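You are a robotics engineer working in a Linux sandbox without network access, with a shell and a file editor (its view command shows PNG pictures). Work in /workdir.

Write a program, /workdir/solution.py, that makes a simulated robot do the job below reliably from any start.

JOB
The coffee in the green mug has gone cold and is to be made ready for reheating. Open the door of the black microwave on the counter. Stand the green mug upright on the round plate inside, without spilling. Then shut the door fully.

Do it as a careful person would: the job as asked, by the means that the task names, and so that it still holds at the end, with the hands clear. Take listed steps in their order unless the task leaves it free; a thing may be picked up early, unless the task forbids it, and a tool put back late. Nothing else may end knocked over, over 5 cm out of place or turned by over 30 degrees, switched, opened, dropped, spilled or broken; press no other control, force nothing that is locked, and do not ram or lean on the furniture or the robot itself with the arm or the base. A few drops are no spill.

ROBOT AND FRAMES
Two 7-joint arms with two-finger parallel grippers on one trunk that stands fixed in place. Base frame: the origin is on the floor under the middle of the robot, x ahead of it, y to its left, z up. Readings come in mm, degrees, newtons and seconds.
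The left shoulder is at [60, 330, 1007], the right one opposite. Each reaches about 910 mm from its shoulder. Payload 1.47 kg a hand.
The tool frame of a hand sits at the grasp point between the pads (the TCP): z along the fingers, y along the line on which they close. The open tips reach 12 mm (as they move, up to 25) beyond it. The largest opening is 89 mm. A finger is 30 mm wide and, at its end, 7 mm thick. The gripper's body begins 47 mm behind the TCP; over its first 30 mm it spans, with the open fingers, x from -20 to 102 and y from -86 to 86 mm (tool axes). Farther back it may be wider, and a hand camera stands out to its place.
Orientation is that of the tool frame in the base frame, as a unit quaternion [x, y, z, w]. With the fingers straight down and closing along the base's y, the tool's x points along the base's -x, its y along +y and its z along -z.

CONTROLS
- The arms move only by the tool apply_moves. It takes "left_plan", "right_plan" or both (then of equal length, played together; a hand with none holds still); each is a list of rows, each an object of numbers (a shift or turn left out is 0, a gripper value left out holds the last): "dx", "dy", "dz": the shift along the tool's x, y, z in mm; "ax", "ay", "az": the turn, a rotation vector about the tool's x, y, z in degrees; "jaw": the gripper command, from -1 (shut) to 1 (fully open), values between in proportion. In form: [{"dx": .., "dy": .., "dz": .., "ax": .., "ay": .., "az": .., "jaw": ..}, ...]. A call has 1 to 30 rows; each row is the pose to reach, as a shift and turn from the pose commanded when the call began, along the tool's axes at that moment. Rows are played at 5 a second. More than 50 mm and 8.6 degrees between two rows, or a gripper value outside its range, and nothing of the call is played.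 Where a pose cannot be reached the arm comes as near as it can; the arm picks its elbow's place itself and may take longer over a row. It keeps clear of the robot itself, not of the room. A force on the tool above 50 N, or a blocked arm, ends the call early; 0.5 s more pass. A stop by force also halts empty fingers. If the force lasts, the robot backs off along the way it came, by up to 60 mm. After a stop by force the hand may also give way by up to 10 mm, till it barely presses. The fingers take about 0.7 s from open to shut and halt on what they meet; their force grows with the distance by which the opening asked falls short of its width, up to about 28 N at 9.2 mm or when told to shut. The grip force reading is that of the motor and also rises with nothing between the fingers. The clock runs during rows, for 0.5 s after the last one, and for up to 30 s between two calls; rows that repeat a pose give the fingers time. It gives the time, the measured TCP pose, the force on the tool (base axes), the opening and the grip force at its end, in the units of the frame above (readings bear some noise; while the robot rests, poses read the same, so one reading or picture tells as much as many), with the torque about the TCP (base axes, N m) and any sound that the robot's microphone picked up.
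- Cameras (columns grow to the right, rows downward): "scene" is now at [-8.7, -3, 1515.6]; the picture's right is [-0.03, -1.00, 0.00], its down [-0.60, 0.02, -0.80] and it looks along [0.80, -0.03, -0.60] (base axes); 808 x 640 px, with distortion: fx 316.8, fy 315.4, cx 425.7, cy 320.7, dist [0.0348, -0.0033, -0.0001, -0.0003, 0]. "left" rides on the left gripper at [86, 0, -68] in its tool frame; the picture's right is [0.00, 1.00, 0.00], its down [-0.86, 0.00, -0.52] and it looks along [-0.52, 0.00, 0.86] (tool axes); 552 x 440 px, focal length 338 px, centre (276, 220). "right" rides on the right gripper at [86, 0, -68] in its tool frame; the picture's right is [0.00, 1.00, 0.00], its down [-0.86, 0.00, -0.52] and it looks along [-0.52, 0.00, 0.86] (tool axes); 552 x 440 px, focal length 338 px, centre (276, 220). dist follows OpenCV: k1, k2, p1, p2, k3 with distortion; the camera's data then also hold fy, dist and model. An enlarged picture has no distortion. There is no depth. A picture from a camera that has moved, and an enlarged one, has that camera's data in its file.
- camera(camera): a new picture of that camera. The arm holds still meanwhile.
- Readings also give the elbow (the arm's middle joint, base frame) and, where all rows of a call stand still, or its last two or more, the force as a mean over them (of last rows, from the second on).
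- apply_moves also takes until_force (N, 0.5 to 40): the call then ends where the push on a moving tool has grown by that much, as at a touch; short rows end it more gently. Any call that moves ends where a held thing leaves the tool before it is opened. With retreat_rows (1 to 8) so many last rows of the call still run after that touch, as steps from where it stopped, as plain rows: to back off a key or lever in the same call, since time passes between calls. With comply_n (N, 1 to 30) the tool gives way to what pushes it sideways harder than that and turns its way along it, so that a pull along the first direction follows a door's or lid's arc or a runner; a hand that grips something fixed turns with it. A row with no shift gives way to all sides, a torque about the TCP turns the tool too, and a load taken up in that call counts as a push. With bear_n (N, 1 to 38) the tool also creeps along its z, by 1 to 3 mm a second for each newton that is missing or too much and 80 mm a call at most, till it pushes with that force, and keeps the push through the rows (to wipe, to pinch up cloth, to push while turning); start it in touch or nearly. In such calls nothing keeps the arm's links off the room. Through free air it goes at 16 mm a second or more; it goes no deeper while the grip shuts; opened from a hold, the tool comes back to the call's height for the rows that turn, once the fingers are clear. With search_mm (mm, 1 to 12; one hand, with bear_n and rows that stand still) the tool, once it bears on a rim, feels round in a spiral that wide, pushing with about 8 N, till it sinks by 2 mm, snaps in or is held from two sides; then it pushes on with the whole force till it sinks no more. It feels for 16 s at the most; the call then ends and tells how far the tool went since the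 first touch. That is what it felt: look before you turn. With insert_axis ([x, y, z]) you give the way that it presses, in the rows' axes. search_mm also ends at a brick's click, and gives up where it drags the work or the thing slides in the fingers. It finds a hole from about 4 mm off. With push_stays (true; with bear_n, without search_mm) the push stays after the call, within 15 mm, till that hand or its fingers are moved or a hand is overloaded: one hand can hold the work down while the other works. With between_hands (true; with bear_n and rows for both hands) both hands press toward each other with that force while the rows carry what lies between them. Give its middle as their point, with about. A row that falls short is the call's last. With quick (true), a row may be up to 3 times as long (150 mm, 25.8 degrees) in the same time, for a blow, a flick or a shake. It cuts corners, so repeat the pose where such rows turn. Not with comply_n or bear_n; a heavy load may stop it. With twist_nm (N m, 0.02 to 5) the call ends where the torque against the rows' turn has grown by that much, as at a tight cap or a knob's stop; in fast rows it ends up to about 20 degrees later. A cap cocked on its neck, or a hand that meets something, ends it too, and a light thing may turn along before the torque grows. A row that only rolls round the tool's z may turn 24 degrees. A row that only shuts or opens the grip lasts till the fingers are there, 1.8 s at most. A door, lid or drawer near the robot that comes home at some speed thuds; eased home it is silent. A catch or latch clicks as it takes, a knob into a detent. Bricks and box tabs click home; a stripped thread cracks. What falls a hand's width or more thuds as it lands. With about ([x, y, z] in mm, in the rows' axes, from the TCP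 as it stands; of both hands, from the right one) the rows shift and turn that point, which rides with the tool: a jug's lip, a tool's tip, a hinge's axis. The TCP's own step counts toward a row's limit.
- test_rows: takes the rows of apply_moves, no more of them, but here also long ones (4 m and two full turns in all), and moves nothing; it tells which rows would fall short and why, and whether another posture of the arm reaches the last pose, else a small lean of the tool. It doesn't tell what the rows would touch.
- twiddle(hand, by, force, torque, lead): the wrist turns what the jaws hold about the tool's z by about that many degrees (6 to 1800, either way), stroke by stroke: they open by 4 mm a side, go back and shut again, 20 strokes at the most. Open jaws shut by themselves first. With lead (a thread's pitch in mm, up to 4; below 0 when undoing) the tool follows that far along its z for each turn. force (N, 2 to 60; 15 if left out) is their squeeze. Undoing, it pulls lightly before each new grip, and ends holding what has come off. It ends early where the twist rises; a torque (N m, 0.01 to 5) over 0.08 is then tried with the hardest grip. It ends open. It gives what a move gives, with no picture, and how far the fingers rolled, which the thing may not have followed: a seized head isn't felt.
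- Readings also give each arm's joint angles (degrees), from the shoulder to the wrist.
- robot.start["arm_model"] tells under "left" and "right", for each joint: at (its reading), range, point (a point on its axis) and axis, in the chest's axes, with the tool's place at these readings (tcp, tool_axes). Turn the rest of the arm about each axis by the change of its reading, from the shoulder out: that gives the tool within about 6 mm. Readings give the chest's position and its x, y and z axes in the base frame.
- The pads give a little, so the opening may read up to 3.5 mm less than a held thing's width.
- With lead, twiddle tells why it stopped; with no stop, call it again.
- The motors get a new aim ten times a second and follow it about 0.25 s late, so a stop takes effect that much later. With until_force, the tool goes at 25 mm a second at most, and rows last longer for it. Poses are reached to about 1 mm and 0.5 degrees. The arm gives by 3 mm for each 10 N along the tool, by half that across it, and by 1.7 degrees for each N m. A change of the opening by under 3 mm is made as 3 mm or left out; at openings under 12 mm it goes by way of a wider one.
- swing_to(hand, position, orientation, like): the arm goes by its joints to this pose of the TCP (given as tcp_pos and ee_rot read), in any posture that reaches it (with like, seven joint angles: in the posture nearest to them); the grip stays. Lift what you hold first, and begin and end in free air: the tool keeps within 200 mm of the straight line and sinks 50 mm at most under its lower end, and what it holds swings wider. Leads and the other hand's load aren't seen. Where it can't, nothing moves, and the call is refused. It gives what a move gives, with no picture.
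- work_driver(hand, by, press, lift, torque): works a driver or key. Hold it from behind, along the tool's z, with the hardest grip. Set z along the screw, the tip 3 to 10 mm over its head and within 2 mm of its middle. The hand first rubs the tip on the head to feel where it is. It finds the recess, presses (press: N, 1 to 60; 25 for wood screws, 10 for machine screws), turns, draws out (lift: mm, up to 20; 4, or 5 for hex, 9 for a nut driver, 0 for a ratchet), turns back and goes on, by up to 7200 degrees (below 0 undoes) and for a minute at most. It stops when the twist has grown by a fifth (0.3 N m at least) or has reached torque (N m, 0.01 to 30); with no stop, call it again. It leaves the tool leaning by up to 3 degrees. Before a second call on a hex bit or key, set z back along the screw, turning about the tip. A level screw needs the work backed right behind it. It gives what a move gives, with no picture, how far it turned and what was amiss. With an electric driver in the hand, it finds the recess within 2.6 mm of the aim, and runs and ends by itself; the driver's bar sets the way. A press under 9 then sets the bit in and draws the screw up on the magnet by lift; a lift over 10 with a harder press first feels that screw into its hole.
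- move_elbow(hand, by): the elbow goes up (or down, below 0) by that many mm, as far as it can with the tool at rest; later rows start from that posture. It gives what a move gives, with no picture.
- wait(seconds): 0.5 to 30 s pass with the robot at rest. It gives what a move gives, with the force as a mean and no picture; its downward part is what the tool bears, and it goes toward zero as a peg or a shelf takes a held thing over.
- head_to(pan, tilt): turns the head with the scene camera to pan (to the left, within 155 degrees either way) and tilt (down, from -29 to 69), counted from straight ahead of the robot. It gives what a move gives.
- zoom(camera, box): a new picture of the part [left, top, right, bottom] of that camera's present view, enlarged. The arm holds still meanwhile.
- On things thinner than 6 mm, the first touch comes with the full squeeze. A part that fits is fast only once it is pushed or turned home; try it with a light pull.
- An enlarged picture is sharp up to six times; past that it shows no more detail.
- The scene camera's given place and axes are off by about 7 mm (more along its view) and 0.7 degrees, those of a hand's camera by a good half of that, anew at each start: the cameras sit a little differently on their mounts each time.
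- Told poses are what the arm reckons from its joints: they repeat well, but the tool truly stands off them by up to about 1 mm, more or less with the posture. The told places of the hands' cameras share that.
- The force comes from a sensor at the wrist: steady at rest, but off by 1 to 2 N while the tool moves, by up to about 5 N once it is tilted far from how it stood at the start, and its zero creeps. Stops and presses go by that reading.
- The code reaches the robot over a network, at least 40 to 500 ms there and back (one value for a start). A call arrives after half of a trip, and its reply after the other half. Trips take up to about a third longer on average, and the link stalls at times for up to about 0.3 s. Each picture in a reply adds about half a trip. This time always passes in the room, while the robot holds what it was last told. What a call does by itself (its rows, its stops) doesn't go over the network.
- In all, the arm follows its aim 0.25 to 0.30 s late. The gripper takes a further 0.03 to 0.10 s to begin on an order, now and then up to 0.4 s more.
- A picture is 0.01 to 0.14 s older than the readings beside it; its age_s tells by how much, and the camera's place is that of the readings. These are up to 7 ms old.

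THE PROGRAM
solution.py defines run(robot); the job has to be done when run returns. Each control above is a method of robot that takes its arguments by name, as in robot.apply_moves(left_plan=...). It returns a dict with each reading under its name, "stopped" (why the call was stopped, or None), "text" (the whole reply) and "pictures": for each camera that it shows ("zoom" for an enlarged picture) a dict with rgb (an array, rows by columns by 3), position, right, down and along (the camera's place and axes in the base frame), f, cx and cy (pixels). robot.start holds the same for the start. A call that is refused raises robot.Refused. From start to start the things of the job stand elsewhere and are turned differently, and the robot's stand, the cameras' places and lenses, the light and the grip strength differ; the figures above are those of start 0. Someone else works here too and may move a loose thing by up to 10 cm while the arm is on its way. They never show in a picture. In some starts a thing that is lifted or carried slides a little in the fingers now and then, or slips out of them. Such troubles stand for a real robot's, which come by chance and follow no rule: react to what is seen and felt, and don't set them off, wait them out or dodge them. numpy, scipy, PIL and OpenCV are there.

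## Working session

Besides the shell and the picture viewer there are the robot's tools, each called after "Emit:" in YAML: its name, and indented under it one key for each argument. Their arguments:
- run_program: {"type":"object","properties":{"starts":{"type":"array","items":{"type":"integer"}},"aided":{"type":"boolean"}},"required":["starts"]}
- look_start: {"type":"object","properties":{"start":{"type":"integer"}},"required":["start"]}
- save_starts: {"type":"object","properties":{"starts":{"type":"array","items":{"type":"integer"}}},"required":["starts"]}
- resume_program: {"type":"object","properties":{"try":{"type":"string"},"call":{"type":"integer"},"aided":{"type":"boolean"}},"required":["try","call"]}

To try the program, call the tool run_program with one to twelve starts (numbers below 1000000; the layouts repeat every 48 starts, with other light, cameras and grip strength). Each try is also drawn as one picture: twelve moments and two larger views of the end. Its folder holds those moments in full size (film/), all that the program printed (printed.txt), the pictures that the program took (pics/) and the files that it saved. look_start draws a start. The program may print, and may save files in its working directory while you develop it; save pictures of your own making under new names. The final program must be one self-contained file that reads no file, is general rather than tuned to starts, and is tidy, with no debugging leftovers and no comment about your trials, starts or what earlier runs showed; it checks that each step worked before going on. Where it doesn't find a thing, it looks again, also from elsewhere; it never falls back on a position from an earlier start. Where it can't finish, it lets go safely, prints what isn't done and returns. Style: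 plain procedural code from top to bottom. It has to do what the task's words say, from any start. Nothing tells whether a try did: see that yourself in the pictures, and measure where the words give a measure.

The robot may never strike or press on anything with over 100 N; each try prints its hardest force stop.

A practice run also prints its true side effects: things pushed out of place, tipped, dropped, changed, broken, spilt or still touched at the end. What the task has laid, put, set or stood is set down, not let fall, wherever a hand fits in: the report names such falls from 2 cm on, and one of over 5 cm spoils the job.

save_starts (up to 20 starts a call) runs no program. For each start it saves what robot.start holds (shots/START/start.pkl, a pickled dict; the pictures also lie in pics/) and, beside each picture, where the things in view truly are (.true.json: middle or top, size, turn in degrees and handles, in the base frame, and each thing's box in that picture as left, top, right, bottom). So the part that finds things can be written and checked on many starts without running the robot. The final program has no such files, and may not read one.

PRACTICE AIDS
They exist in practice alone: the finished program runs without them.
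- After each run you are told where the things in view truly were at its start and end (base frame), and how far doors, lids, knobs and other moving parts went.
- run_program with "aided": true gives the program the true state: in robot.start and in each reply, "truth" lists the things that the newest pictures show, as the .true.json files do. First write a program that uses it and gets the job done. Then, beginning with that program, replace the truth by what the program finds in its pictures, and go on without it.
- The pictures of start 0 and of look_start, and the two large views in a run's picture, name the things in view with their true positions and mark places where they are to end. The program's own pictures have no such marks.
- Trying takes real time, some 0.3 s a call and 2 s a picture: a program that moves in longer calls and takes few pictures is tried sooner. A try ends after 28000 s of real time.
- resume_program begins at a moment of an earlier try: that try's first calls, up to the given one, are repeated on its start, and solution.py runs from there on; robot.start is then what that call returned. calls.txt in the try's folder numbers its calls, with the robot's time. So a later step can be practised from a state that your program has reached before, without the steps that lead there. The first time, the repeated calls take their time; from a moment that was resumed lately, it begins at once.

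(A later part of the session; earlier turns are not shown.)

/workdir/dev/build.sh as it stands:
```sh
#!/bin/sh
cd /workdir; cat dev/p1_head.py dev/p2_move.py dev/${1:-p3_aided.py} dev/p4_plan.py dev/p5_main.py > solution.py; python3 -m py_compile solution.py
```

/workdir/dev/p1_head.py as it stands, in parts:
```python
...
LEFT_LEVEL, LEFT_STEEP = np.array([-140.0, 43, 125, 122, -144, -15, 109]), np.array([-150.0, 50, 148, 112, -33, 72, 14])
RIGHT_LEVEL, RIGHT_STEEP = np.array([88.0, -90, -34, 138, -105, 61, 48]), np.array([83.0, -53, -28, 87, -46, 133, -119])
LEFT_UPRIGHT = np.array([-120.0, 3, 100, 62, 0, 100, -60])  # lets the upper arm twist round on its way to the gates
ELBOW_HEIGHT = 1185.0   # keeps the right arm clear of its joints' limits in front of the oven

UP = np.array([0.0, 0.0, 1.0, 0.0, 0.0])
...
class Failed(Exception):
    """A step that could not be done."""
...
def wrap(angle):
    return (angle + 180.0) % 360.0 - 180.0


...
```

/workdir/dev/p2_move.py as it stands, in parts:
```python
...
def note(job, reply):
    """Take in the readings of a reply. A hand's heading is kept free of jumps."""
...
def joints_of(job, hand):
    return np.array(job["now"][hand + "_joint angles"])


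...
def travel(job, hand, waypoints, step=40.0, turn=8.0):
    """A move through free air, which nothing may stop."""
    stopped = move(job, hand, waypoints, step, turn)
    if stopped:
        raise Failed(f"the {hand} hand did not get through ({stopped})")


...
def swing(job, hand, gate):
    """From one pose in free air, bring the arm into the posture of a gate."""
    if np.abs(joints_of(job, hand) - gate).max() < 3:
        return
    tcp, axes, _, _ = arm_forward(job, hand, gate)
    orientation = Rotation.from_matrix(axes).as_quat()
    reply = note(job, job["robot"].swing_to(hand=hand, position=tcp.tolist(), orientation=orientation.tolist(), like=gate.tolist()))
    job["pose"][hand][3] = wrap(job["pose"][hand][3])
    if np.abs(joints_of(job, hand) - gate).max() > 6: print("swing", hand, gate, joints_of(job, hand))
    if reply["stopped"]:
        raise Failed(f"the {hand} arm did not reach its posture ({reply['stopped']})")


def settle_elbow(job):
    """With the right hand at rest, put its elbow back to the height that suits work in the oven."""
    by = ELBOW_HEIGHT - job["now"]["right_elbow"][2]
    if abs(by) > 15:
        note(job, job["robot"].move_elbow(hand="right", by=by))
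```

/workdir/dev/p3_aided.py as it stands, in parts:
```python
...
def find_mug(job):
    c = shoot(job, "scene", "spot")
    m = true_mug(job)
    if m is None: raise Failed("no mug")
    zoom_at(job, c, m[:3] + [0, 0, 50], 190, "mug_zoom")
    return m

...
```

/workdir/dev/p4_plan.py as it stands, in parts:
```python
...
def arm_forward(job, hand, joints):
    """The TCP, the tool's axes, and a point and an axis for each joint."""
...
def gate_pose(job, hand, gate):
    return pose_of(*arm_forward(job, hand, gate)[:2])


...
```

```bash
cd /workdir; cat dev/p3_aided.py dev/p4_plan.py dev/p5_main.py
```

```text
# ---------------------------------------------------------------- seeing (truth)
import pickle
LOG = []
def shoot(job, camera, tag, box=None):
    r = job["robot"]
    reply = r.camera(camera=camera) if box is None else r.zoom(camera=camera, box=box)
    t = reply.get("truth"); t = t["things"] if isinstance(t, dict) else t
    job["truth"] = {x["name"]: x for x in t}
    LOG.append(dict(tag=tag, camera=camera, truth=job["truth"], pose={k: v.copy() for k, v in job["pose"].items()}, oven=job.get("oven"),
                    now={k: v for k, v in job["now"].items() if k not in ("pictures", "arm_model", "truth", "text")}))
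    pickle.dump(LOG, open("log.pkl", "wb"))
    return list(reply["pictures"].values())[0]

def true_mug(job):
    m = job["truth"].get("mug")
    if m is None or m["tilt"] > 10: return None
    a = np.radians(m["yaw"])
    return np.array([m["centre"][0] - 19 * np.cos(a), m["centre"][1] - 19 * np.sin(a), m["foot_top_z"][0], m["yaw"]])

def zoom_at(job, c, P, half, tag):
    d = np.array(P) - c['position']; z = d @ c['along']; u = c['cx'] + c['f'] * (d @ c['right']) / z; v = c['cy'] + c['f'] * (d @ c['down']) / z
    w = half * c['f'] / z
    return shoot(job, 'scene', tag, [int(max(u - w, 0)), int(max(v - w * .79, 0)), int(min(u + w, 807)), int(min(v + w * .79, 639))])

def calibrate_camera(job, hand):
    shoot(job, hand, "calib")

def survey(job):
    note(job, job["robot"].head_to(pan=5, tilt=38))
    c = shoot(job, "scene", "survey")
    p = job["truth"]["microwave door"]["pivot"]
    job["oven"] = np.array([p[0], p[1], 900, 0.]); job["edge"] = -55
    occ = np.zeros(MAP_SHAPE, bool)
    for x0, y0, x1, y1 in ((262, 335, 570, 510), (300, 770, 570, 1000)):
        occ[(x0 + 200) // 5:(x1 + 200) // 5, (y0 + 100) // 5:(y1 + 100) // 5] = 1
    job["clutter"] = ndimage.distance_transform_edt(~occ) * 5
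    zoom_at(job, c, to_base(job["oven"], (80, -220, 140)), 370, "oven_zoom")
    for h in ("left", "right"): shoot(job, h, "calib")
    start = job["pose"]["left"]
    look = oven_pose(job, -130, 230, 370, -45, 15)
    way, _ = route(job, "left", joints_of(job, "left"), start, look, None)
    if way is None: print("no look")
    else:
        travel(job, "left", [look]); shoot(job, "left", "oven"); travel(job, "left", [start])

def find_mug(job):
    c = shoot(job, "scene", "spot")
    m = true_mug(job)
    if m is None: raise Failed("no mug")
    zoom_at(job, c, m[:3] + [0, 0, 50], 190, "mug_zoom")
    return m

def see_mug(job, hand, guess, tag="mug"):
    shoot(job, hand, tag)
    LOG[-1]["guess"] = guess
    return true_mug(job)

def see_held(job, hand, mug, height):
    seen = see_mug(job, hand, mug, "held")
    return height if seen is None else job["pose"][hand][2] - seen[2]

def see_oven(job):
    shoot(job, "right", "oven")

def see_door(job, angle):
    shoot(job, "right", "door")
    return job["truth"]["microwave door"]["now"]

def see_cavity(job):
    shoot(job, "right", "cavity")

def dbg(job, hand, what):
    n = job["now"]
    print(what, 't', n['t'], np.round(job["pose"][hand]).astype(int).tolist(), 'F', n[hand + '_ft_force'], 'w', n[hand + '_grip_width'], 'q', np.round(n[hand + '_joint angles']).astype(int).tolist(), [l[:70] for l in n['text'].split('\n')[19:] if not l.startswith(('head', 'chest')) and 'joints allow' not in l])


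# ---------------------------------------------------------------- planning

def arm_forward(job, hand, joints):
    """The TCP, the tool's axes, and a point and an axis for each joint."""
    model = job["now"]["arm_model"][hand]
    turn, shift = np.array(job["now"]["chest axes"]).T, np.array(job["now"]["chest position"])
    axes, points = np.array(model["axis"]), np.array(model["point"])
    spins = Rotation.from_rotvec(axes * (joints - model["at"])[:, None], degrees=True).as_matrix()
    for k in range(7):
        point = turn @ points[k] + shift
        axes[k], turn = turn @ axes[k], turn @ spins[k]
        points[k], shift = point, point - turn @ points[k]
    return turn @ model["tcp"] + shift, turn @ np.array(model["tool_axes"]).T, points, axes


def gate_pose(job, hand, gate):
    return pose_of(*arm_forward(job, hand, gate)[:2])


def arm_follow(job, hand, joints, pose):
    """The joints and the links' balls after a short step to a pose, by the least joint motion; None if out of reach."""
    goal, before = tool_axes(pose), joints
    low, high = np.array(job["now"]["arm_model"][hand]["range"]).T
    for _ in range(8):
        tcp, turn, points, axes = arm_forward(job, hand, joints)
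        error = np.r_[(pose[:3] - tcp) / 1000, Rotation.from_matrix(goal @ turn.T).as_rotvec()]
        if np.abs(error).max() < 0.002:
            break
        jacobian = np.vstack([np.cross(axes, tcp - points).T / 1000, axes.T])
        eased = jacobian * np.clip((np.minimum(joints - low, high - joints) - 3) / 12, 0.05, 1) ** 2
        joints = joints + np.degrees(eased.T @ np.linalg.solve(jacobian @ eased.T + 1e-5 * np.eye(6), error))
    else:
        return None
    shoulder, elbow, wrist, knuckle = points[0], points[3], points[5], tcp - 247 * turn[:, 2]
    if min((joints - low).min(), (high - joints).min()) < 2 or np.abs(joints - before).max() > 30 \
            or np.linalg.norm(wrist - shoulder) > 635:
        return None
    bend = wrist + axes[4] * ((elbow - wrist) @ axes[4]) * 0.6
    links = [(shoulder, elbow, 70), (elbow, bend, 65), (bend, wrist, 55), (wrist, knuckle, 50),
             (wrist - 30 * axes[5], wrist + 30 * axes[5], 50)]
    return joints, np.vstack([capsule_balls(*link) for link in links])


def within_reach(job, hand, pose):
    """A quick test of the wrist's distance from the shoulder."""
    shoulder = np.array(job["now"]["chest position"]) + job["now"]["arm_model"][hand]["point"][0]
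    x, y, z = (pose[:3] - shoulder) @ tool_axes(pose)
    return np.hypot(np.hypot(x, y) - 76, z - 247) < 630


def box_distance(points, low, high):
    beyond = np.maximum(np.array(low) - points, points - np.array(high))
    return np.linalg.norm(np.maximum(beyond, 0), axis=1) + np.minimum(beyond.max(axis=1), 0)


def clutter_distance(job, points):
    """The distance to the other things that stand on the counter."""
    local = to_frame(job["oven"], points)
    cells = (local[:, :2] - MAP_ORIGIN) / MAP_CELL
    level = ndimage.map_coordinates(job["clutter"], cells.T, order=1, mode="nearest")
    return np.hypot(level, np.maximum(local[:, 2] - CLUTTER_HEIGHT, 0))


def clearance(job, balls, mug=None):
    """The least gap between the balls and the robot's trunk, the counter, the shut oven, the clutter and the mug."""
    local = to_frame(job["oven"], balls[:, :3])
    gaps = [box_distance(balls[:, :3], *TRUNK),
            box_distance(local, (job["edge"], -3000, -900), (3000, 3000, 0)),
            box_distance(local, (0, -OVEN_WIDTH, 0), (OVEN_DEPTH, 1, OVEN_TOP)),
            box_distance(local, (BAR_X - BAR_RADIUS, -OVEN_WIDTH, 0), (0, BAR_Y + BAR_RADIUS, BAR_HIGH)),
            clutter_distance(job, balls[:, :3])]
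    if mug is not None:
        gaps.append(box_distance(to_frame(mug, balls[:, :3]), (-MUG_RADIUS, -MUG_RADIUS, 0), (MUG_REACH, MUG_RADIUS, MUG_HEIGHT)))
    return (np.min(gaps, axis=0) - balls[:, 3]).min()


def placed(balls, pose):
    """Balls given in tool axes, with the hand at that pose."""
    return np.column_stack([balls[:, :3] @ tool_axes(pose).T + pose[:3], balls[:, 3]])


def rehearse(job, hand, joints, start, waypoints, gap, mug=None, balls=HAND_BALLS):
    """The joints at the end of a path; None if the arm would fall short or come too near to anything."""
    poses = steps(start, waypoints, 35, 8)
    if joints is None or not all(within_reach(job, hand, pose) and clearance(job, placed(balls, pose), mug) >= gap for pose in poses):
        return None
    for pose in poses:
        arm = arm_follow(job, hand, joints, pose)
        if arm is None or clearance(job, arm[1], mug) < 15:
            return None
        joints = arm[0]
    return joints


def route(job, hand, joints, start, goal, mug):
    """Waypoints through free air, with the joints at their end; (None, None) if there are none."""
    low, high = (goal, start) if goal[2] < start[2] else (start, goal)
    beside = np.r_[low[0] - 100, low[1] + 100, high[2], (low[3:] + high[3:]) / 2]
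    for via in ([low + 130 * UP], [low + 50 * UP], [low + 50 * UP, beside], [backed_off(low, 60)]):
        way = (via[::-1] if low is goal else via) + [goal]
        end = rehearse(job, hand, joints, start, way, 8, mug)
        if end is not None:
            return way, end
    return None, None


def grip_pose(mug, heading, pitch, height):
    """The pose that has the mug's wall between the pads, with the palm just clear of it."""
    short = np.interp(pitch, [8, 15, 25, 45, 60], [2, 5, 6, 4, 0])
    return np.r_[mug[:3] + turn_z(heading) @ [-short, 0, height], heading, pitch]


def is_hook(grip):
    return grip[4] < HOOK_PITCH + 5


def grip_fits(mug, grip, spare=0):
    """Whether the handle lies where the grip needs it: round a finger of a level hand, else clear of the hand."""
    off = abs(wrap(mug[3] - grip[3]))
    if is_hook(grip):
        return abs(off - HOOK_ANGLE) <= 5 + spare
    return off <= 47 + spare or (grip[4] >= 55 and off >= 135 - spare)


def hook_grips(mug, pitch=HOOK_PITCH):
    """The level grips with one finger through the handle."""
    headings = [wrap(mug[3] - side * (HOOK_ANGLE + more)) for more in (0, 4, -4) for side in (1, -1)]
    return [grip_pose(mug, heading, pitch, HOOK_HEIGHT) for heading in headings if abs(heading) <= 125]


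def wall_grips(job, mug):
    """The grips by the wall alone that have room, the best first."""
    options = []
    for pitch in (18, 25, 35, 45, 55, 70, 85):
        for heading in wrap(mug[3] + np.array([0, 180])[:, None] + [-45, -35, -24, -12, 0, 12, 24, 35, 45]).flat:
            grip = grip_pose(mug, heading, pitch, np.interp(pitch, [18, 25, 45, 60, 85], [58, 65, 69, 68, 63]))
            if abs(heading) <= 125 and grip_fits(mug, grip):
                gap = min(clearance(job, placed(HAND_BALLS, backed_off(grip, back))) for back in (0, 50, STAND_OFF))
                askew = abs(np.sin(np.radians(mug[3] - heading)))
                if gap >= 3:
                    options.append((30 * askew + 0.1 * abs(heading + 15) - 2 * min(gap, 25) + 0.1 * abs(pitch - 45), grip))
    return [grip for _, grip in sorted(options, key=lambda option: option[0])]


def on_oven(job, mug):
    return mug[2] > job["oven"][2] + OVEN_TOP / 2


def top_ways(job, mug, grip):
    """Ways for the hand that carry the mug onto the oven, ending where the right hand can take it."""
    x, y, z = to_frame(job["oven"], grip[:3])
    way = [grip + CARRY_HEIGHT * UP]
    if not on_oven(job, mug):
        corner = oven_pose(job, min(x, 60), np.clip(y, 120, 200), z + CARRY_HEIGHT, grip[3] / 2, grip[4])
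        way += [corner, corner + OVEN_TOP * UP]
        z += OVEN_TOP
    ends = [oven_pose(job, x, y, z, heading, grip[4]) for x, y, heading in TOP_PLACES]
    return [way + [end + CARRY_HEIGHT * UP, end] for end in ends]


def counter_places(job, handles):
    """Poses for the mug on a free spot near the counter's front, before the left shoulder."""
    spots = [to_base(job["oven"], (job["edge"] + 95, y, 0)) for y in range(200, 500, 20)]
    spots = [spot for spot in spots if clutter_distance(job, spot[None])[0] > 130]
    spots.sort(key=lambda spot: abs(spot[1] - 330))
    return [np.r_[spot, handle] for spot in spots[:1] for handle in handles]


def counter_ways(mug, grip, places):
    """Ways for the hand that skim the mug over the counter to these places."""
    ways = []
    for place in places:
        end = grip_pose(np.r_[place[:2], mug[2]], wrap(grip[3] + place[3] - mug[3]), grip[4], grip[2] - mug[2])
        out = np.r_[grip[:3] + (end[:3] - grip[:3]) / 3, grip[3:]]
        if abs(end[3]) <= 130 and np.abs(end - grip).max() > 20:
            ways.append([pose + SKIM_HEIGHT * UP for pose in (grip, out, end)] + [end])
    return ways


def rehearse_fetch(job, mug, grip, ways):
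    """A plan by the first of the ways that the left arm can go from one of its gates and back; or None."""
    ways = [way for way in ways if all(within_reach(job, "left", pose) for pose in way)]
    if not ways:
        return None
    front = backed_off(grip, STAND_OFF)
    load = np.column_stack([(to_base(mug, MUG_BALLS[:, :3]) - grip[:3]) @ tool_axes(grip), MUG_BALLS[:, 3]])
    for gate in (LEFT_LEVEL, LEFT_STEEP) if grip[4] < 40 else (LEFT_STEEP, LEFT_LEVEL):
        start = gate_pose(job, "left", gate)
        coming, joints = route(job, "left", gate, start, front, mug)
        joints = rehearse(job, "left", joints, front, [grip], 3)
        for way in ways:
            behind = backed_off(way[-1], STAND_OFF)
            there = rehearse(job, "left", joints, grip, way, 3, balls=np.vstack([HAND_BALLS, load]))
            there = rehearse(job, "left", there, way[-1], [behind], 3)
            leaving, _ = route(job, "left", there, behind, start, carried(mug, grip, way[-1]))
            if leaving:
                return {"gate": gate, "coming": coming, "grip": grip, "way": way, "leaving": leaving}
    return None


def first(plans):
    return next((plan for plan in plans if plan), None)


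def plan_lift(job, mug):
    """A plan for the left hand that stands the mug on the oven, with a finger through its handle; or None."""
    return first(rehearse_fetch(job, mug, grip, top_ways(job, mug, grip)) for grip in hook_grips(mug))


def plan_turn(job, mug):
    """A plan for the left hand that turns the mug on the counter, if possible so that it can then be lifted; or None."""
    grips = hook_grips(mug) + wall_grips(job, mug)
    good = [place for place in counter_places(job, (82, -112, 112, -82, 132, -62, 67, -127)) if plan_lift(job, place)]
    return first(rehearse_fetch(job, mug, grip, counter_ways(mug, grip, places))
                 for places in (good[:4], good[4:], counter_places(job, (30, -30, 170, mug[3]))) for grip in grips)


def right_grip(job, mug):
    """The right hand's grip on the mug that stands on the oven, with the wrist beside the open door; or None."""
    grips = [grip for grip in hook_grips(mug, OVEN_PITCH) if -8 <= grip[3] - job["oven"][3] <= 35 and within_reach(job, "right", grip)]
    return grips[0] if grips and on_oven(job, mug) else None


# ---------------------------------------------------------------- the mug

def holds_mug(job, hand):
    return 70 < job["now"][hand + "_grip_width"] < 83


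def aimed_again(grip, mug, seen):
    """The grip that was meant for the mug, for the mug as it is now seen; None if it has moved too far for that."""
    turn = wrap(seen[3] - mug[3])
    if np.linalg.norm(seen[:3] - mug[:3]) > 20 or abs(turn) > 15:
        return None
    return grip_pose(seen, grip[3] + (turn if is_hook(grip) else 0), grip[4], grip[2] - mug[2])


def take_mug(job, hand, mug, grip):
    """From above the stand-off, come at the mug, looking again at each stage, and grip it.

    Returns the mug's pose as last seen (None if it was not) and whether it is held. If not, the hand is back where it was.
    """
    path = [job["pose"][hand]]
    for back in (STAND_OFF, 55, 0):
        seen = see_mug(job, hand, mug)
        grip = None if seen is None else aimed_again(grip, mug, seen)
        mug = seen
        if grip is None or min(clearance(job, placed(HAND_BALLS, backed_off(grip, distance))) for distance in (0, 40)) < 1:
            break
        way = [backed_off(grip, back)] if back else [backed_off(grip, 50), grip]
        stopped = move(job, hand, way, 10, until_force=7) if back < STAND_OFF else move(job, hand, way, 25)
        if stopped and np.linalg.norm(job["pose"][hand][:3] - way[-1][:3]) > 5:
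            dbg(job, hand, "approach")
            mug = None
            break
        if back:
            path.append(job["pose"][hand])
    else:
        set_jaws(job, hand, -1)
        mug = see_mug(job, hand, mug)
        if holds_mug(job, hand) and mug is not None and grip_fits(mug, job["pose"][hand], 7):
            return mug, True
        dbg(job, hand, "grip")
        set_jaws(job, hand, 1)
    travel(job, hand, path[::-1], 20)
    return mug, False


def set_down(job, hand, pose):
    """Lower the mug until it is borne, let go and back off. At the pose, the mug would stand had it not slid in the fingers."""
    if not move(job, hand, [pose - 8 * UP], 3, until_force=4):
        dbg(job, hand, "no touch")
    if abs(job["pose"][hand][2] - pose[2]) > 3: print("sag", hand, round(job["pose"][hand][2] - pose[2]))
    set_jaws(job, hand, 0.85)
    move(job, hand, [pose], 4)
    set_jaws(job, hand, 1)
    travel(job, hand, [backed_off(pose, 50), backed_off(pose, STAND_OFF)], 17)


def carry(job, hand, way, feel=()):
    """Carry the gripped mug along the way, feeling for a touch on the legs named, and stand it at the end.

    If it is held up on the way, it is put back. Returns the pose at which the hand let go, and whether that is the way's end.
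    """
    path = [job["pose"][hand]]
    for leg, pose in enumerate(way[:-1]):
        if leg in feel:
            settle_elbow(job)
        stopped = move(job, hand, [pose], 10, 5, until_force=8) if leg in feel else move(job, hand, [pose], 20, 5)
        if stopped or not holds_mug(job, hand):
            dbg(job, hand, "carry")
            if leg:
                travel(job, hand, path[:0:-1], 20, 5)
            set_down(job, hand, path[0])
            return path[0], False
        path.append(pose)
    set_down(job, hand, way[-1])
    return way[-1], True


def fetch_once(job, mug, plan):
    """Carry out a plan of the left hand. Returns the mug's pose as seen afterwards, or None."""
    swing(job, "left", plan["gate"])
    path = [job["pose"]["left"]] + plan["coming"][:-1]
    travel(job, "left", path[1:])
    mug, held = take_mug(job, "left", mug, plan["grip"])
    if held:
        grip = job["pose"]["left"]
        way = [pose + (grip - plan["grip"]) * UP for pose in plan["way"]]
        way[0] = plan["way"][0] + grip - plan["grip"]
        end, arrived = carry(job, "left", way)
        mug = see_mug(job, "left", carried(mug, grip, end))
        path = plan["leaving"][::-1] if arrived else path
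    travel(job, "left", path[::-1])
    return mug


def stage_mug(job):
    """With the left hand, stand the mug on the oven so that the right hand can take it. Returns its pose there."""
    mug = None
    for _ in range(10):
        if mug is None:
            mug = find_mug(job)
        if right_grip(job, mug) is not None:
            return mug
        plan = plan_lift(job, mug) or (None if on_oven(job, mug) else plan_turn(job, mug))
        if plan: print("plan", "LS"[plan["gate"] is LEFT_STEEP], np.round(plan["grip"][3:]), np.round(plan["way"][-1][2:4]))
        mug = fetch_once(job, mug, plan) if plan else None
    raise Failed("the mug could not be fetched")


def load_mug(job, mug):
    """With the right hand, take the mug from the top of the oven and stand it on the plate."""
    swing(job, "right", RIGHT_LEVEL)
    gate = job["pose"]["right"]
    for _ in range(5):
        mug = find_mug(job) if mug is None else mug
        grip = right_grip(job, mug)
        if grip is None:
            raise Failed("the mug stands where the right hand cannot take it")
        travel(job, "right", [backed_off(grip, STAND_OFF) + 40 * UP])
        settle_elbow(job)
        mug, held = take_mug(job, "right", mug, grip)
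        if held:
            grip = job["pose"]["right"]
            foot = to_frame(job["oven"], grip[:3])[2] - OVEN_TOP
            high, low = (oven_pose(job, -45, PLATE[1] - 9, foot + z, 8, OVEN_PITCH) for z in (OVEN_TOP + CARRY_HEIGHT, PLATE_RIM + 15))
            over, end = (oven_pose(job, PLATE[0] - 2, PLATE[1], foot + z, 0, OVEN_PITCH) for z in (PLATE_RIM + 15, PLATE[2]))
            if carry(job, "right", [grip + CARRY_HEIGHT * UP, high, (high + low) / 2, low, over, end], feel=(2, 4))[1]:
                break
        travel(job, "right", [job["pose"]["right"] + 40 * UP, gate])
        mug = None if held else mug
    else:
        raise Failed("the mug could not be put in")
    expected = carried(mug, grip, end)
    mug = see_mug(job, "right", expected)
    travel(job, "right", [low], 20)
    mug = see_mug(job, "right", expected) if mug is None else mug
    settle_elbow(job)
    travel(job, "right", [high, gate])
    offset = None if mug is None else to_frame(job["oven"], mug[:3]) - PLATE
    if offset is None or np.hypot(*offset[:2]) > PLATE_RADIUS - MUG_RADIUS or abs(offset[2]) > 10:
        raise Failed("the mug is not seen standing on the plate")


# ---------------------------------------------------------------- the door

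def bar_pose(job, angle, height=BAR_GRIP, lean=0.0, out=0.0):
    """The right hand's pose over the top of the door's bar, with the door at that angle."""
    door = door_frame(job["oven"], angle)
    return np.r_[to_base(door, (BAR_X - out, BAR_Y, height)), door[3] + 180, 100 + lean]


def way_to_bar(job, angle):
    """Waypoints from the gate down to the bar. High up, the hand leans toward the shoulder to stay in reach."""
    lean = np.interp(angle, [0, DOOR_OPEN], [12, -30])
    way = [bar_pose(job, angle, OVER_DOOR, lean, 15), bar_pose(job, angle, 252, lean / 5), bar_pose(job, angle)]
    return way if angle < 45 else [oven_pose(job, -200, -220, OVER_DOOR + 22, 110, 80)] + way


def grip_bar(job, angle):
    """From the gate, grip the bar of the door, thought to stand at that angle. Returns the angle seen, or None if the grip failed."""
    swing(job, "right", RIGHT_STEEP)
    set_jaws(job, "right", 0.1)
    travel(job, "right", way_to_bar(job, angle)[:-2])
    seen = see_door(job, angle)
    if seen is not None:
        way = way_to_bar(job, seen)[-3:]
        travel(job, "right", way[:2], 25)
        job["zero"] = force(job, "right")
        if not move(job, "right", way[2:], 10, until_force=8) and abs(set_jaws(job, "right", -1) - 2 * BAR_RADIUS) < 4:
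            return seen
    dbg(job, "right", "bar")
    leave_bar(job, angle if seen is None else seen)
    return None


def door_angle(job):
    """The door's angle, by the place of the hand that holds its bar."""
    x, y, _ = to_frame(job["oven"], job["pose"]["right"][:3])
    return wrap(np.degrees(np.arctan2(BAR_Y, BAR_X) - np.arctan2(y, x)))


def turn_door(job, by, step=25.0, **options):
    """Lead the gripped bar round the hinge, giving way to its pull toward or from the hinge. Returns whether all went freely."""
    pose, hinge = job["pose"]["right"], job["oven"][:3]
    along = turn_z(pose[3])[:, 1]
    give = along * ((force(job, "right") - job["zero"]) @ along) / STIFFNESS
    arc = [np.r_[hinge + turn_z(turn) @ (pose[:3] + give - hinge), pose[3] + turn, pose[4]] for turn in np.linspace(0, -by, 5)[1:]]
    stopped = move(job, "right", arc, step, **options)
    if stopped: dbg(job, "right", "door")
    return not stopped and job["now"]["right_grip_width"] > BAR_RADIUS


def swing_door(job, goal):
    count = int(np.ceil(abs(goal - door_angle(job)) / 15))
    return all(turn_door(job, (goal - door_angle(job)) / left) for left in range(count, 0, -1))


def leave_bar(job, angle):
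    """Let go of the bar and go back to the gate. Returns the door's angle as seen on the way, or None."""
    set_jaws(job, "right", 0.1)
    way = way_to_bar(job, angle)[::-1]
    travel(job, "right", way[1:3], 20)
    seen = see_door(job, angle)
    travel(job, "right", way[3:] + [gate_pose(job, "right", RIGHT_STEEP)])
    set_jaws(job, "right", 1)
    return seen


def open_door(job):
    """Pull the door out of its catch and swing it open. Returns its angle."""
    angle = 0.0
    for _ in range(3):
        if grip_bar(job, angle) is None:
            continue
        if turn_door(job, 4, 3):
            swing_door(job, DOOR_OPEN)
        angle = door_angle(job) if job["now"]["right_grip_width"] > BAR_RADIUS else angle
        seen = leave_bar(job, angle)
        angle = angle if seen is None else seen
        if angle > DOOR_OPEN - 5:
            return angle
    raise Failed("the door could not be opened")


def press_home(job):
    """Push the nearly shut door until its catch clicks or it gives no more. Returns whether it clicked."""
    clicked = False
    for _ in range(25):
        moved = turn_door(job, -0.4)
        clicked = clicked or "click" in job["now"]["text"]
        push = (force(job, "right") - job["zero"]) @ turn_z(job["pose"]["right"][3])[:, 0]
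        job.setdefault("pushes", []).append((round(float(door_angle(job)), 1), round(float(push)), *["c"] * ("click" in job["now"]["text"])))
        if not moved or push > (15 if clicked else 42):
            break
    print(job.pop("pushes")[-4:])
    return clicked


def shut_door(job, angle):
    for _ in range(3):
        if grip_bar(job, angle) is None:
            continue
        clicked = swing_door(job, 2.5) and press_home(job)
        angle = max(door_angle(job), 0)
        seen = leave_bar(job, angle)
        angle = angle if seen is None else seen
        if angle < (1.0 if clicked else 0.3):
            return
    raise Failed("the door could not be shut")


# ---------------------------------------------------------------- the job

def clear_arms(job):
    """Raise both hands and bring them to their gates, out of the head's view of the counter."""
    for hand, side, gates in (("right", -1, [RIGHT_STEEP]), ("left", 1, [LEFT_UPRIGHT, LEFT_STEEP])):
        pose = job["pose"][hand]
        set_jaws(job, hand, 1)
        travel(job, hand, [np.r_[310, side * max(280, side * pose[1]), 1290, pose[3:]]])
        for gate in gates:
            swing(job, hand, gate)


def run(robot):
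    job = {"robot": robot, "now": {}, "pose": {}}
    note(job, robot.start)
    try:
        clear_arms(job)
        survey(job)
        mug = stage_mug(job)
        angle = open_door(job)
        load_mug(job, mug)
        shut_door(job, angle)
        shoot(job, "scene", "end")
    except (Failed, robot.Refused) as reason:
        dbg(job, "right", "fail"); dbg(job, "left", "fail")
        print("Not done:", reason)
```

```bash
cd /workdir; cat dev/rarm6.py; cat dev/plantest.py; cat dev/plan2.py
```

```text
import sys
exec(open('dev/rarm5.py').read().split("B,like=RIGHT_LEVEL")[0])
A=gate_pose(job,'right',RIGHT_STEEP); q0=RIGHT_STEEP+[-3,1,-1,0,1,-1,-2]; q0=ik_near('right',A,q0)
for via,zv in eval(sys.argv[1]):
    via=np.array(via,float); o=''; tot=None
    job['oven']=np.array([534,28,900,0.]); qa,st=follow('right',q0,A,[via],86); qv=set_elbow('right',qa,via,zv); print(via,qa,arm_forward(job,'right',qa)[2][3],qv,arm_forward(job,'right',qv)[2][3])
    ends=[]
    for P in STANDS:
      o+=' '
      for hd in (-5,10,22):
        job['oven']=np.array([*P,900,0.]); g=op(92,-75,320,hd,3); f=backed_off(g,100); hi=op(-45,-190,351,8,3); lo=op(-45,-190,121,8,3)
        q,p=qv,via; t=None
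        for way,z in (([f+40*UP],1185),([f,g,g+30*UP,hi],1185),([(hi+lo)/2,lo],1185),([op(177,-181,121,0,3),op(177,-181,102,0,3),op(77,-181,107,0,3),lo],1185),([hi,via,A],None)):
            q,st=follow('right',q,p,way,86); p=way[-1]
            if q is None: break
            t=merge(t,st)
            if z: q=set_elbow('right',q,p,z)
        o+='-' if q is None else str(min(9,int(t['lim']/2)))
        if q is not None: tot=merge(tot,t); ends.append(q)
    print('  ',o,tot and {k:round(v) for k,v in tot.items()},ends and (np.min(ends,0),np.max(ends,0)),flush=True)
import sys, time, json, pickle
src=open("dev/p1_head.py").read()+open("dev/p4_plan.py").read()
exec(src)
np.set_printoptions(precision=0,suppress=True,linewidth=170)
def layout(s):
    th={}
    for c in ('scene','left','right'):
        for t in json.load(open(f'shots/{s}/pics/000_{c}.true.json'))['things']: th[t['name']]=t
    p=th['microwave door']['pivot']; m=th['mug']; a=np.radians(m['yaw'])
    return np.array([p[0],p[1],900,0.]), np.array([m['centre'][0]-19*np.cos(a),m['centre'][1]-19*np.sin(a),900,m['yaw']])
def mkjob(s):
    st=pickle.load(open(f'shots/{s}/start.pkl','rb')); oven,mug=layout(s)
    occ=np.zeros((160,260),bool)
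    def cell(x,y): return int((x+200)/5),int((y+100)/5)
    for x0,y0,x1,y1 in ((262,335,570,510),(300,770,570,1000)):
        a,b=cell(x0,y0),cell(x1,y1); occ[a[0]:b[0],a[1]:b[1]]=1
    job=dict(now=st,oven=oven,edge=-55,clutter=ndimage.distance_transform_edt(~occ)*5,pose={'left':np.r_[st['left_tcp_pos'],-180,90],'right':np.r_[st['right_tcp_pos'],180,90]})
    return job,mug
def move(job,h,way,check=True):
    q=np.array(job['now'][h+'_joint angles']); worst=1e9
    for p in steps(job['pose'][h],way,35,8):
        a=arm_follow(job,h,q,p)
        if a is None: print('FAIL',h,p,q); return False
        q=a[0]; worst=min(worst,clearance(job,a[1]))
    job['now'][h+'_joint angles']=q; job['pose'][h]=way[-1]; return worst
if __name__=='__main__':
  for s in map(int,sys.argv[1:]):
    job,mug=mkjob(s); p=job['pose']['left']
    move(job,'left',[np.r_[300,p[1]+100,1270,-150,90],np.r_[300,540,1270,-30,90],PARK['left']])
    qp=job['now']['left_joint angles']; o=f'{s} rel {mug-job["oven"]} '
    for it in range(4):
        t=time.time(); pl=plan_transfer(job,mug); t=time.time()-t
        if pl is None: o+=f' NONE {t:.1f}s'; break
        way,grip,place=pl
        o+=f' | g {grip[3:]} gap {clearance(job,hand_balls(grip)):.0f} -> {(place-job["oven"])} az {grip[3]+place[3]-mug[3]:.0f} {t:.1f}s'
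        if place[2]>1000: break
        mug=place.copy(); mug[3]=wrap(mug[3])
    print(o, qp if s<3 else '',flush=True)
import sys
exec(open('dev/rarm2.py').read().rsplit("if __name__",1)[0])
def solve(s,mug=None,verbose=True):
    global job
    job,m=mkjob(s); mug=m if mug is None else mug
    o=f'{s} P {job["oven"][:2]} rel {mug-job["oven"]} '; n=0
    for it in range(4):
        t=time.time(); pl=plan_lift(job,mug) or plan_turn(job,mug); t=time.time()-t
        if pl is None: o+=f' NONE {t:.1f}s'; n=9; break
        gate,grip,way=pl['gate'],pl['grip'],pl['way']; mug=carried(mug,grip,way[-1]); mug[3]=wrap(mug[3]); n+=1
        o+=f' | {"L" if gate is LEFT_LEVEL else "S"} {grip[3:]} gap {clearance(job,placed(HAND_BALLS,grip)):.0f} -> {(mug-job["oven"])[[0,1,3]]} h {way[-1][3]:.0f} {t:.1f}s'
        if mug[2]>1000: break
    else: n=9
    if verbose or n>2: print(o,flush=True)
    return n
def displaced(s,rng):
    j,m=mkjob(s)
    while 1:
        a=rng.uniform(0,2*np.pi); d=m+[*(rng.uniform(30,100)*np.array([np.cos(a),np.sin(a)])),0,rng.uniform(-180,180)]
        b=to_base(d,MUG_BALLS[:,:3]); r=to_frame(j['oven'],d[:3])
        if r[0]>-25 and clearance(j,np.column_stack([b,MUG_BALLS[:,3]+[0,0]]))>8: d[3]=wrap(d[3]); return d
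if __name__=='__main__':
    if len(sys.argv)>2: LEFT_STEEP=(np.array(eval(sys.argv[2]),float),); LEFT_STEEP+=(ik_near('left',LEFT_STEEP[0],np.array(eval(sys.argv[3]),float)),); print(LEFT_STEEP)
    if sys.argv[1]=='all': r=[solve(s,None,len(sys.argv)<3) for s in range(48)]
    else:
        rng=np.random.default_rng(int(sys.argv[1])); r=[solve(s%48,displaced(s%48,rng),False) for s in range(96)]
    print(np.bincount(r))
```

```bash
cd /workdir; cat dev/rarm5.py; echo ------; cat dev/rarm2.py; echo -----; cat dev/rarm4.py | head -40
```

```text
import sys
exec(open('dev/rarm4.py').read().rsplit("if __name__",1)[0])
def set_elbow(hand,q,pose,z):
    low,high=np.array(job['now']['arm_model'][hand]['range']).T
    for it in range(60):
        tcp,turn,pts,ax=arm_forward(job,hand,q); e=z-pts[3][2]
        if abs(e)<3: break
        J=np.vstack([np.cross(ax,tcp-pts).T/1000,ax.T]); v=np.linalg.svd(J)[2][-1]
        dz=(arm_forward(job,hand,q+v)[2][3][2]-pts[3][2]); q2=ik_near(hand,pose,q+v*np.clip(e/dz,-4,4))
        if q2 is None or min((q2-low).min(),(high-q2).min())<min(5,(q-low).min(),(high-q).min()): break
        q=q2
    return q
B,like=RIGHT_LEVEL
for zh,zl in eval(sys.argv[1]):
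    o=''; tot=None
    for P in STANDS:
      o+=' '
      for hd in (0,10,22):
        job['oven']=np.array([*P,900,0.]); g=op(92,-75,320,hd,3); f=backed_off(g,100); hi=op(-45,-190,351,8,3); lo=op(-45,-190,121,8,3)
        q,p=like,B; t=None
        for way,z in (([f+40*UP],zh),([f,g,g+30*UP,hi],zh),([lo],zl),([op(177,-181,121,0,3),op(177,-181,102,0,3),op(77,-181,107,0,3),lo],zl),([hi,B],None)):
            q,st=follow('right',q,p,way,86); p=way[-1]
            if q is None: break
            t=merge(t,st)
            if z: q=set_elbow('right',q,p,z)
        o+='-' if q is None else str(min(9,int(t['lim']/2)))
        if q is not None: tot=merge(tot,t)
    print(zh,zl,o,{k:round(v) for k,v in tot.items()},flush=True)
------
import sys
exec(open('dev/rarm.py').read().split("if __name__")[0].replace("exec(open('dev/plantest.py').read().split(\"","") if False else open('dev/rarm.py').read().rsplit("if __name__",1)[0])
def ik_near(hand,pose,like):
    q=np.array(like,float); low,high=np.array(job['now']['arm_model'][hand]['range']).T
    for it in range(200):
        tcp,turn,points,axes=arm_forward(job,hand,q)
        e=np.r_[(pose[:3]-tcp)/1000,Rotation.from_matrix(tool_axes(pose)@turn.T).as_rotvec()]
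        J=np.vstack([np.cross(axes,tcp-points).T/1000,axes.T]); Ji=J.T@np.linalg.inv(J@J.T+1e-6*np.eye(6))
        n=(np.eye(7)-Ji@J)@(like-q)*0.3
        d=np.degrees(Ji@e)+n
        if np.abs(e).max()<1e-3 and np.abs(n).max()<0.1: return q
        q=q+d*min(1,10/np.abs(d).max())
    return None
def mugway():
    g=op(90,-75,321,10,3); f=backed_off(g,100)
    B=op(-110,-300,450,10,3)
    return B,[f+40*UP,f,g,g+35*UP,op(-85,-190,356,8,3),op(-85,-190,121,8,3),op(170,-181,121,0,3),op(170,-181,103,0,3),op(-85,-190,103,8,3),op(-85,-190,357,8,3),B]
def doorway():
    A=op(-130,-400,400,150,100)
    pitch=lambda a: 100
    return A,[bar(0,308,112,15),bar(0,255,103),bar(0,205,100)],[bar(a,205,100) for a in np.linspace(0,86,13)],[bar(86,250,95),bar(86,308,70,15),op(-200,-220,330,110,80),op(-200,-400,400,110,80)]
if __name__=='__main__':
  job['oven']=np.array([600,50,900,0.])
  if sys.argv[1]=='mug':
    for like in ik_all('right',mugway()[0],400):
        tot=None; bad=[]
        for P in STANDS:
            job['oven']=np.array([*P,900,0.]); B,way=mugway(); q0=ik_near('right',B,like)
            q,st=follow('right',q0,B,way,86) if q0 is not None else (None,0)
            if q is None: bad.append(P)
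            else: tot=merge(tot,st)
            if len(bad)>1: break
        if len(bad)<=1: print(like,'elbow',arm_forward(job,'right',like)[2][3],'bad',bad,{k:round(v) for k,v in tot.items()},flush=True)
  else:
    for like in ik_all('right',doorway()[0],400):
        tot=None; bad=[]
        for P in STANDS:
            job['oven']=np.array([*P,900,0.]); A,w1,w2,w3=doorway(); q=ik_near('right',A,like); p=A
            for w,d in ((w1,0),(w2,None),(w3,86)):
                if q is None: break
                q,st=follow('right',q,p,w,d); p=w[-1]
                if q is not None: tot=merge(tot,st)
            if q is None: bad.append((P,st))
            if len(bad)>1: break
        if len(bad)<=1: print(like,'elbow',arm_forward(job,'right',like)[2][3],'bad',bad,{k:round(v) for k,v in tot.items()},flush=True)
-----
import sys
exec(open('dev/rarm2.py').read().rsplit("if __name__",1)[0])
def selfmotion(hand,pose,q,n,d):
    out=[]; prev=None
    for k in range(n):
        q=ik_near(hand,pose,q)
        if q is None: break
        out.append(q)
        tcp,turn,points,axes=arm_forward(job,hand,q); J=np.vstack([np.cross(axes,tcp-points).T/1000,axes.T]); v=np.linalg.svd(J)[2][-1]
        if prev is None: v=v*np.sign(v[0])*np.sign(d)
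        elif v@prev<0: v=-v
        prev=v; q=q+v*abs(d)
    return out
def run_all(q,p,legs):
    tot=None
    for w,d in legs:
        q,st=follow('right',q,p,w,d); p=w[-1]
        if q is None: return None,st
        tot=merge(tot,st)
    return q,tot
if __name__=='__main__':
  job['oven']=np.array([600,50,900,0.])
  if sys.argv[1]=='mug':
    B=np.array([480,-330,1330,10,3.])
    for like in selfmotion('right',B,np.array([70,-62,-40,130,-105,35,58.]),9,10):
        tot=None; bad=[]
        for P in STANDS:
            job['oven']=np.array([*P,900,0.]); g=op(90,-75,321,10,3); f=backed_off(g,100)
            way=[f+40*UP,f,g,g+30*UP,op(-45,-190,351,8,3),op(-45,-190,121,8,3),op(170,-181,121,0,3),op(170,-181,103,0,3),op(-45,-190,103,8,3),op(-45,-190,357,8,3),B]
            q,st=follow('right',like,B,way,86)
            if q is None: bad.append((P,st))
            else: tot=merge(tot,st)
        print(like,'elbow',arm_forward(job,'right',like)[2][3],'bad',bad,tot and {k:round(v) for k,v in tot.items()},flush=True)
  else:
    A=np.array([330,-430,1280,150,100.])
    for like in selfmotion('right',A,np.array([60,-30,-40,77,-30,119,-130.]),9,12):
      for mode in (0,1):
        tot=None; bad=[]
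        for P in STANDS:
            job['oven']=np.array([*P,900,0.]); _,w1,w2,w3=doorway(); w3=w3[:-1]
```

```bash
cd /workdir; time python3 dev/rarm6.py "[((450,-300,1290,20,45),1130),((450,-300,1290,20,45),1090),((450,-300,1290,20,45),1050)]" 2>&1 | tail -12
```

```text
[ 450. -300. 1290.   20.   45.] [ 38. -46. -22. 117. -14.  61.  -2.] [ -66. -453. 1247.] [104. -74. -25. 112. -69. 100.  33.] [ 148. -585. 1133.]
    333 333 666 666 355 777 555 277 555 444 {'q2': 6, 'lim': 5, 'gap': 13, 'hand': 3, 'reach': 606, 'jump': 20, 'trunk': 175, 'head': 144, 'near': 217} (array([ 107.,  -66.,  -21.,   79.,  -68.,  149., -105.]), array([129., -61.,  -9.,  83., -58., 167., -90.]))
[ 450. -300. 1290.   20.   45.] [ 38. -46. -22. 117. -14.  61.  -2.] [ -66. -453. 1247.] [131. -83. -14. 110. -88. 125.  38.] [ 256. -537. 1092.]
    333 333 666 666 355 777 555 277 555 444 {'q2': 46, 'lim': 5, 'gap': 13, 'hand': 3, 'reach': 606, 'jump': 15, 'trunk': 123, 'head': 195, 'near': 217} (array([ 107.,  -66.,  -21.,   79.,  -68.,  149., -105.]), array([129., -61.,  -9.,  83., -58., 167., -90.]))
[ 450. -300. 1290.   20.   45.] [ 38. -46. -22. 117. -14.  61.  -2.] [ -66. -453. 1247.] [ 159.  -87.    1.  112. -112.  151.   33.] [ 330. -435. 1076.]
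    221 222 451 332 134 342 341 133 232 231 {'q2': 46, 'lim': 3, 'gap': 7, 'hand': 3, 'reach': 606, 'jump': 15, 'trunk': 116, 'head': 195, 'near': 217} (array([ 107.,  -66.,  -21.,   79.,  -68.,  149., -105.]), array([129., -61.,  -9.,  83., -58., 167., -90.]))
real	0m9.272s
user	0m9.243s
sys	0m0.083s
```

```bash
cd /workdir; python3 - <<'E'
import re
def sub(f,a,b):
    s=open(f).read(); assert s.count(a)==1,(f,a,s.count(a)); open(f,'w').write(s.replace(a,b))
sub('dev/p1_head.py','''RIGHT_LEVEL, RIGHT_STEEP = np.array([88.0, -90, -34, 138, -105, 61, 48]), np.array([83.0, -53, -28, 87, -46, 133, -119])
''','''RIGHT_STEEP = np.array([83.0, -53, -28, 87, -46, 133, -119])
''')
sub('dev/p1_head.py','''ELBOW_HEIGHT = 1185.0   # keeps the right arm clear of its joints' limits in front of the oven
''','''
# The pose by which the right hand goes from steep to level, and heights of its elbow that keep the joints off their limits.
RIGHT_HALFWAY = np.array([450.0, -300.0, 1290.0, 20.0, 45.0])
ELBOW_HALFWAY, ELBOW_AT_OVEN = 1100.0, 1185.0
''')
sub('dev/p2_move.py','''def settle_elbow(job):
    """With the right hand at rest, put its elbow back to the height that suits work in the oven."""
    by = ELBOW_HEIGHT - job["now"]["right_elbow"][2]
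''','''def settle_elbow(job, height=ELBOW_AT_OVEN):
    """With the right hand at rest, bring its elbow to that height."""
    by = height - job["now"]["right_elbow"][2]
''')
sub('dev/p2_move.py','''    if np.abs(joints_of(job, hand) - gate).max() < 3:
        return
    tcp, axes, _, _ = arm_forward(job, hand, gate)
    orientation = Rotation.from_matrix(axes).as_quat()
    reply = note(job, job["robot"].swing_to(hand=hand, position=tcp.tolist(), orientation=orientation.tolist(), like=gate.tolist()))
    job["pose"][hand][3] = wrap(job["pose"][hand][3])
    if np.abs(joints_of(job, hand) - gate).max() > 6: print("swing", hand, gate, joints_of(job, hand))
    if reply["stopped"]:
        raise Failed(f"the {hand} arm did not reach its posture ({reply['stopped']})")
''','''    tcp, axes, _, _ = arm_forward(job, hand, gate)
    orientation = Rotation.from_matrix(axes).as_quat()
    for attempt in range(3):
        if np.abs(joints_of(job, hand) - gate).max() < (20 if attempt else 4):
            break
        if attempt: print("swing", hand, gate, joints_of(job, hand))
        reply = note(job, job["robot"].swing_to(hand=hand, position=tcp.tolist(), orientation=orientation.tolist(), like=gate.tolist()))
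        if reply["stopped"]:
            raise Failed(f"the {hand} arm did not reach its posture ({reply['stopped']})")
    job["pose"][hand][3] = wrap(job["pose"][hand][3])
''')
sub('dev/p5_main.py','''    swing(job, "right", RIGHT_LEVEL)
    gate = job["pose"]["right"]
    for _ in range(5):
        mug = find_mug(job) if mug is None else mug
''','''    swing(job, "right", RIGHT_STEEP)
    travel(job, "right", [RIGHT_HALFWAY])
    for _ in range(5):
        settle_elbow(job, ELBOW_HALFWAY)
        mug = find_mug(job) if mug is None else mug
''')
sub('dev/p5_main.py','''[job["pose"]["right"] + 40 * UP, gate])''','''[job["pose"]["right"] + 40 * UP, RIGHT_HALFWAY])''')
sub('dev/p5_main.py','''    travel(job, "right", [high, gate])
''','''    travel(job, "right", [high, RIGHT_HALFWAY, gate_pose(job, "right", RIGHT_STEEP)])
''')
sub('dev/p5_main.py','''[LEFT_UPRIGHT, LEFT_STEEP])''','''[LEFT_UPRIGHT, (LEFT_UPRIGHT + LEFT_STEEP) / 2, LEFT_STEEP])''')
E
sh dev/build.sh
```

```text
(no output)
```

Emit:
run_program:
  starts: [0,4]
  aided: true

```text
start 0: the program ran to its end; ended at 214 s after 131 calls; force stops 0; side effects: none; picture: runs/023_start0/film.png
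truly, at the start (base frame, mm): microwave door middle [648.0, -194.0, 1041.0], turned to 0.0 degrees (shut 0.0, open 100.0); mug middle [809.0, 298.0, 947.0], turned -2.0 degrees; microwave power dial middle [620.0, -424.0, 1094.0], turned to 180.0 degrees (shut 0.0, open 180.0); microwave timer dial middle [620.0, -424.0, 997.0], turned to 0.0 degrees (shut 0.0, open 300.0)
truly, at the end (base frame, mm): microwave door middle [648.0, -194.0, 1041.0], turned to 0.0 degrees (shut 0.0, open 100.0); mug middle [811.0, -185.0, 999.0], turned 96.0 degrees; microwave power dial middle [620.0, -424.0, 1094.0], turned to 180.0 degrees (shut 0.0, open 180.0); microwave timer dial middle [620.0, -424.0, 997.0], turned to 0.0 degrees (shut 0.0, open 300.0)
truly, parts that move: microwave door turns from 0 (shut) to 100 (open) degrees: 0 at the start, 0 to 86 on the way, 0 at the end; microwave power dial turns from 0 (shut) to 180 (open) degrees: 180 at the start, 180 to 180 on the way, 180 at the end; microwave timer dial turns from 0 (shut) to 300 (open) degrees: 0 at the start, 0 to 0 on the way, 0 at the end; coffee machine switch turns from -7 (shut) to 7 (open) degrees: -7 at the start, -7 to -7 on the way, -7 at the end; coffee machine lid turns from 0 (shut) to 100 (open) degrees: -0 at the start, -0 to -0 on the way, -0 at the end; microwave turntable turns from 0 (shut) to 90 (open) degrees: 0 at the start, -0.3 to 0.1 on the way, -0.3 at the end
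plan S [-2. 45.] [969.  82.]
plan L [-15.   8.] [1220.   10.]
[(0.9, 12), (0.4, 12, 'c'), (0.0, 13), (-0.2, 15)]

start 4: the program ran to its end; ended at 240 s after 131 calls; force stops 0; side effects: none; picture: runs/023_start4/film.png
truly, at the start (base frame, mm): microwave door middle [548.0, -44.0, 1041.0], turned to 0.0 degrees (shut 0.0, open 100.0); mug middle [674.0, 430.0, 947.0], turned 1.0 degrees; microwave power dial middle [520.0, -274.0, 1094.0], turned to 180.0 degrees (shut 0.0, open 180.0); microwave timer dial middle [520.0, -274.0, 997.0], turned to 0.0 degrees (shut 0.0, open 300.0)
truly, at the end (base frame, mm): microwave door middle [548.0, -44.0, 1041.0], turned to -0.0 degrees (shut 0.0, open 100.0); mug middle [711.0, -74.0, 999.0], turned -101.0 degrees; microwave power dial middle [520.0, -274.0, 1094.0], turned to 180.0 degrees (shut 0.0, open 180.0); microwave timer dial middle [520.0, -274.0, 997.0], turned to 0.0 degrees (shut 0.0, open 300.0)
truly, parts that move: microwave door turns from 0 (shut) to 100 (open) degrees: 0 at the start, 0 to 86 on the way, -0 at the end; microwave power dial turns from 0 (shut) to 180 (open) degrees: 180 at the start, 180 to 180 on the way, 180 at the end; microwave timer dial turns from 0 (shut) to 300 (open) degrees: 0 at the start, 0 to 0 on the way, 0 at the end; coffee machine switch turns from -7 (shut) to 7 (open) degrees: -7 at the start, -7 to -7 on the way, -7 at the end; coffee machine lid turns from 0 (shut) to 100 (open) degrees: -0 at the start, -0 to -0 on the way, -0 at the end; microwave turntable turns from 0 (shut) to 90 (open) degrees: 0 at the start, 0 to 0 on the way, 0 at the end
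plan S [ 1. 45.] [969. -62.]
plan S [35.  8.] [1220.   10.]
sag right 7
[(1.6, 22), (1.5, 26), (0.9, 22), (0.5, 21, 'c')]
```

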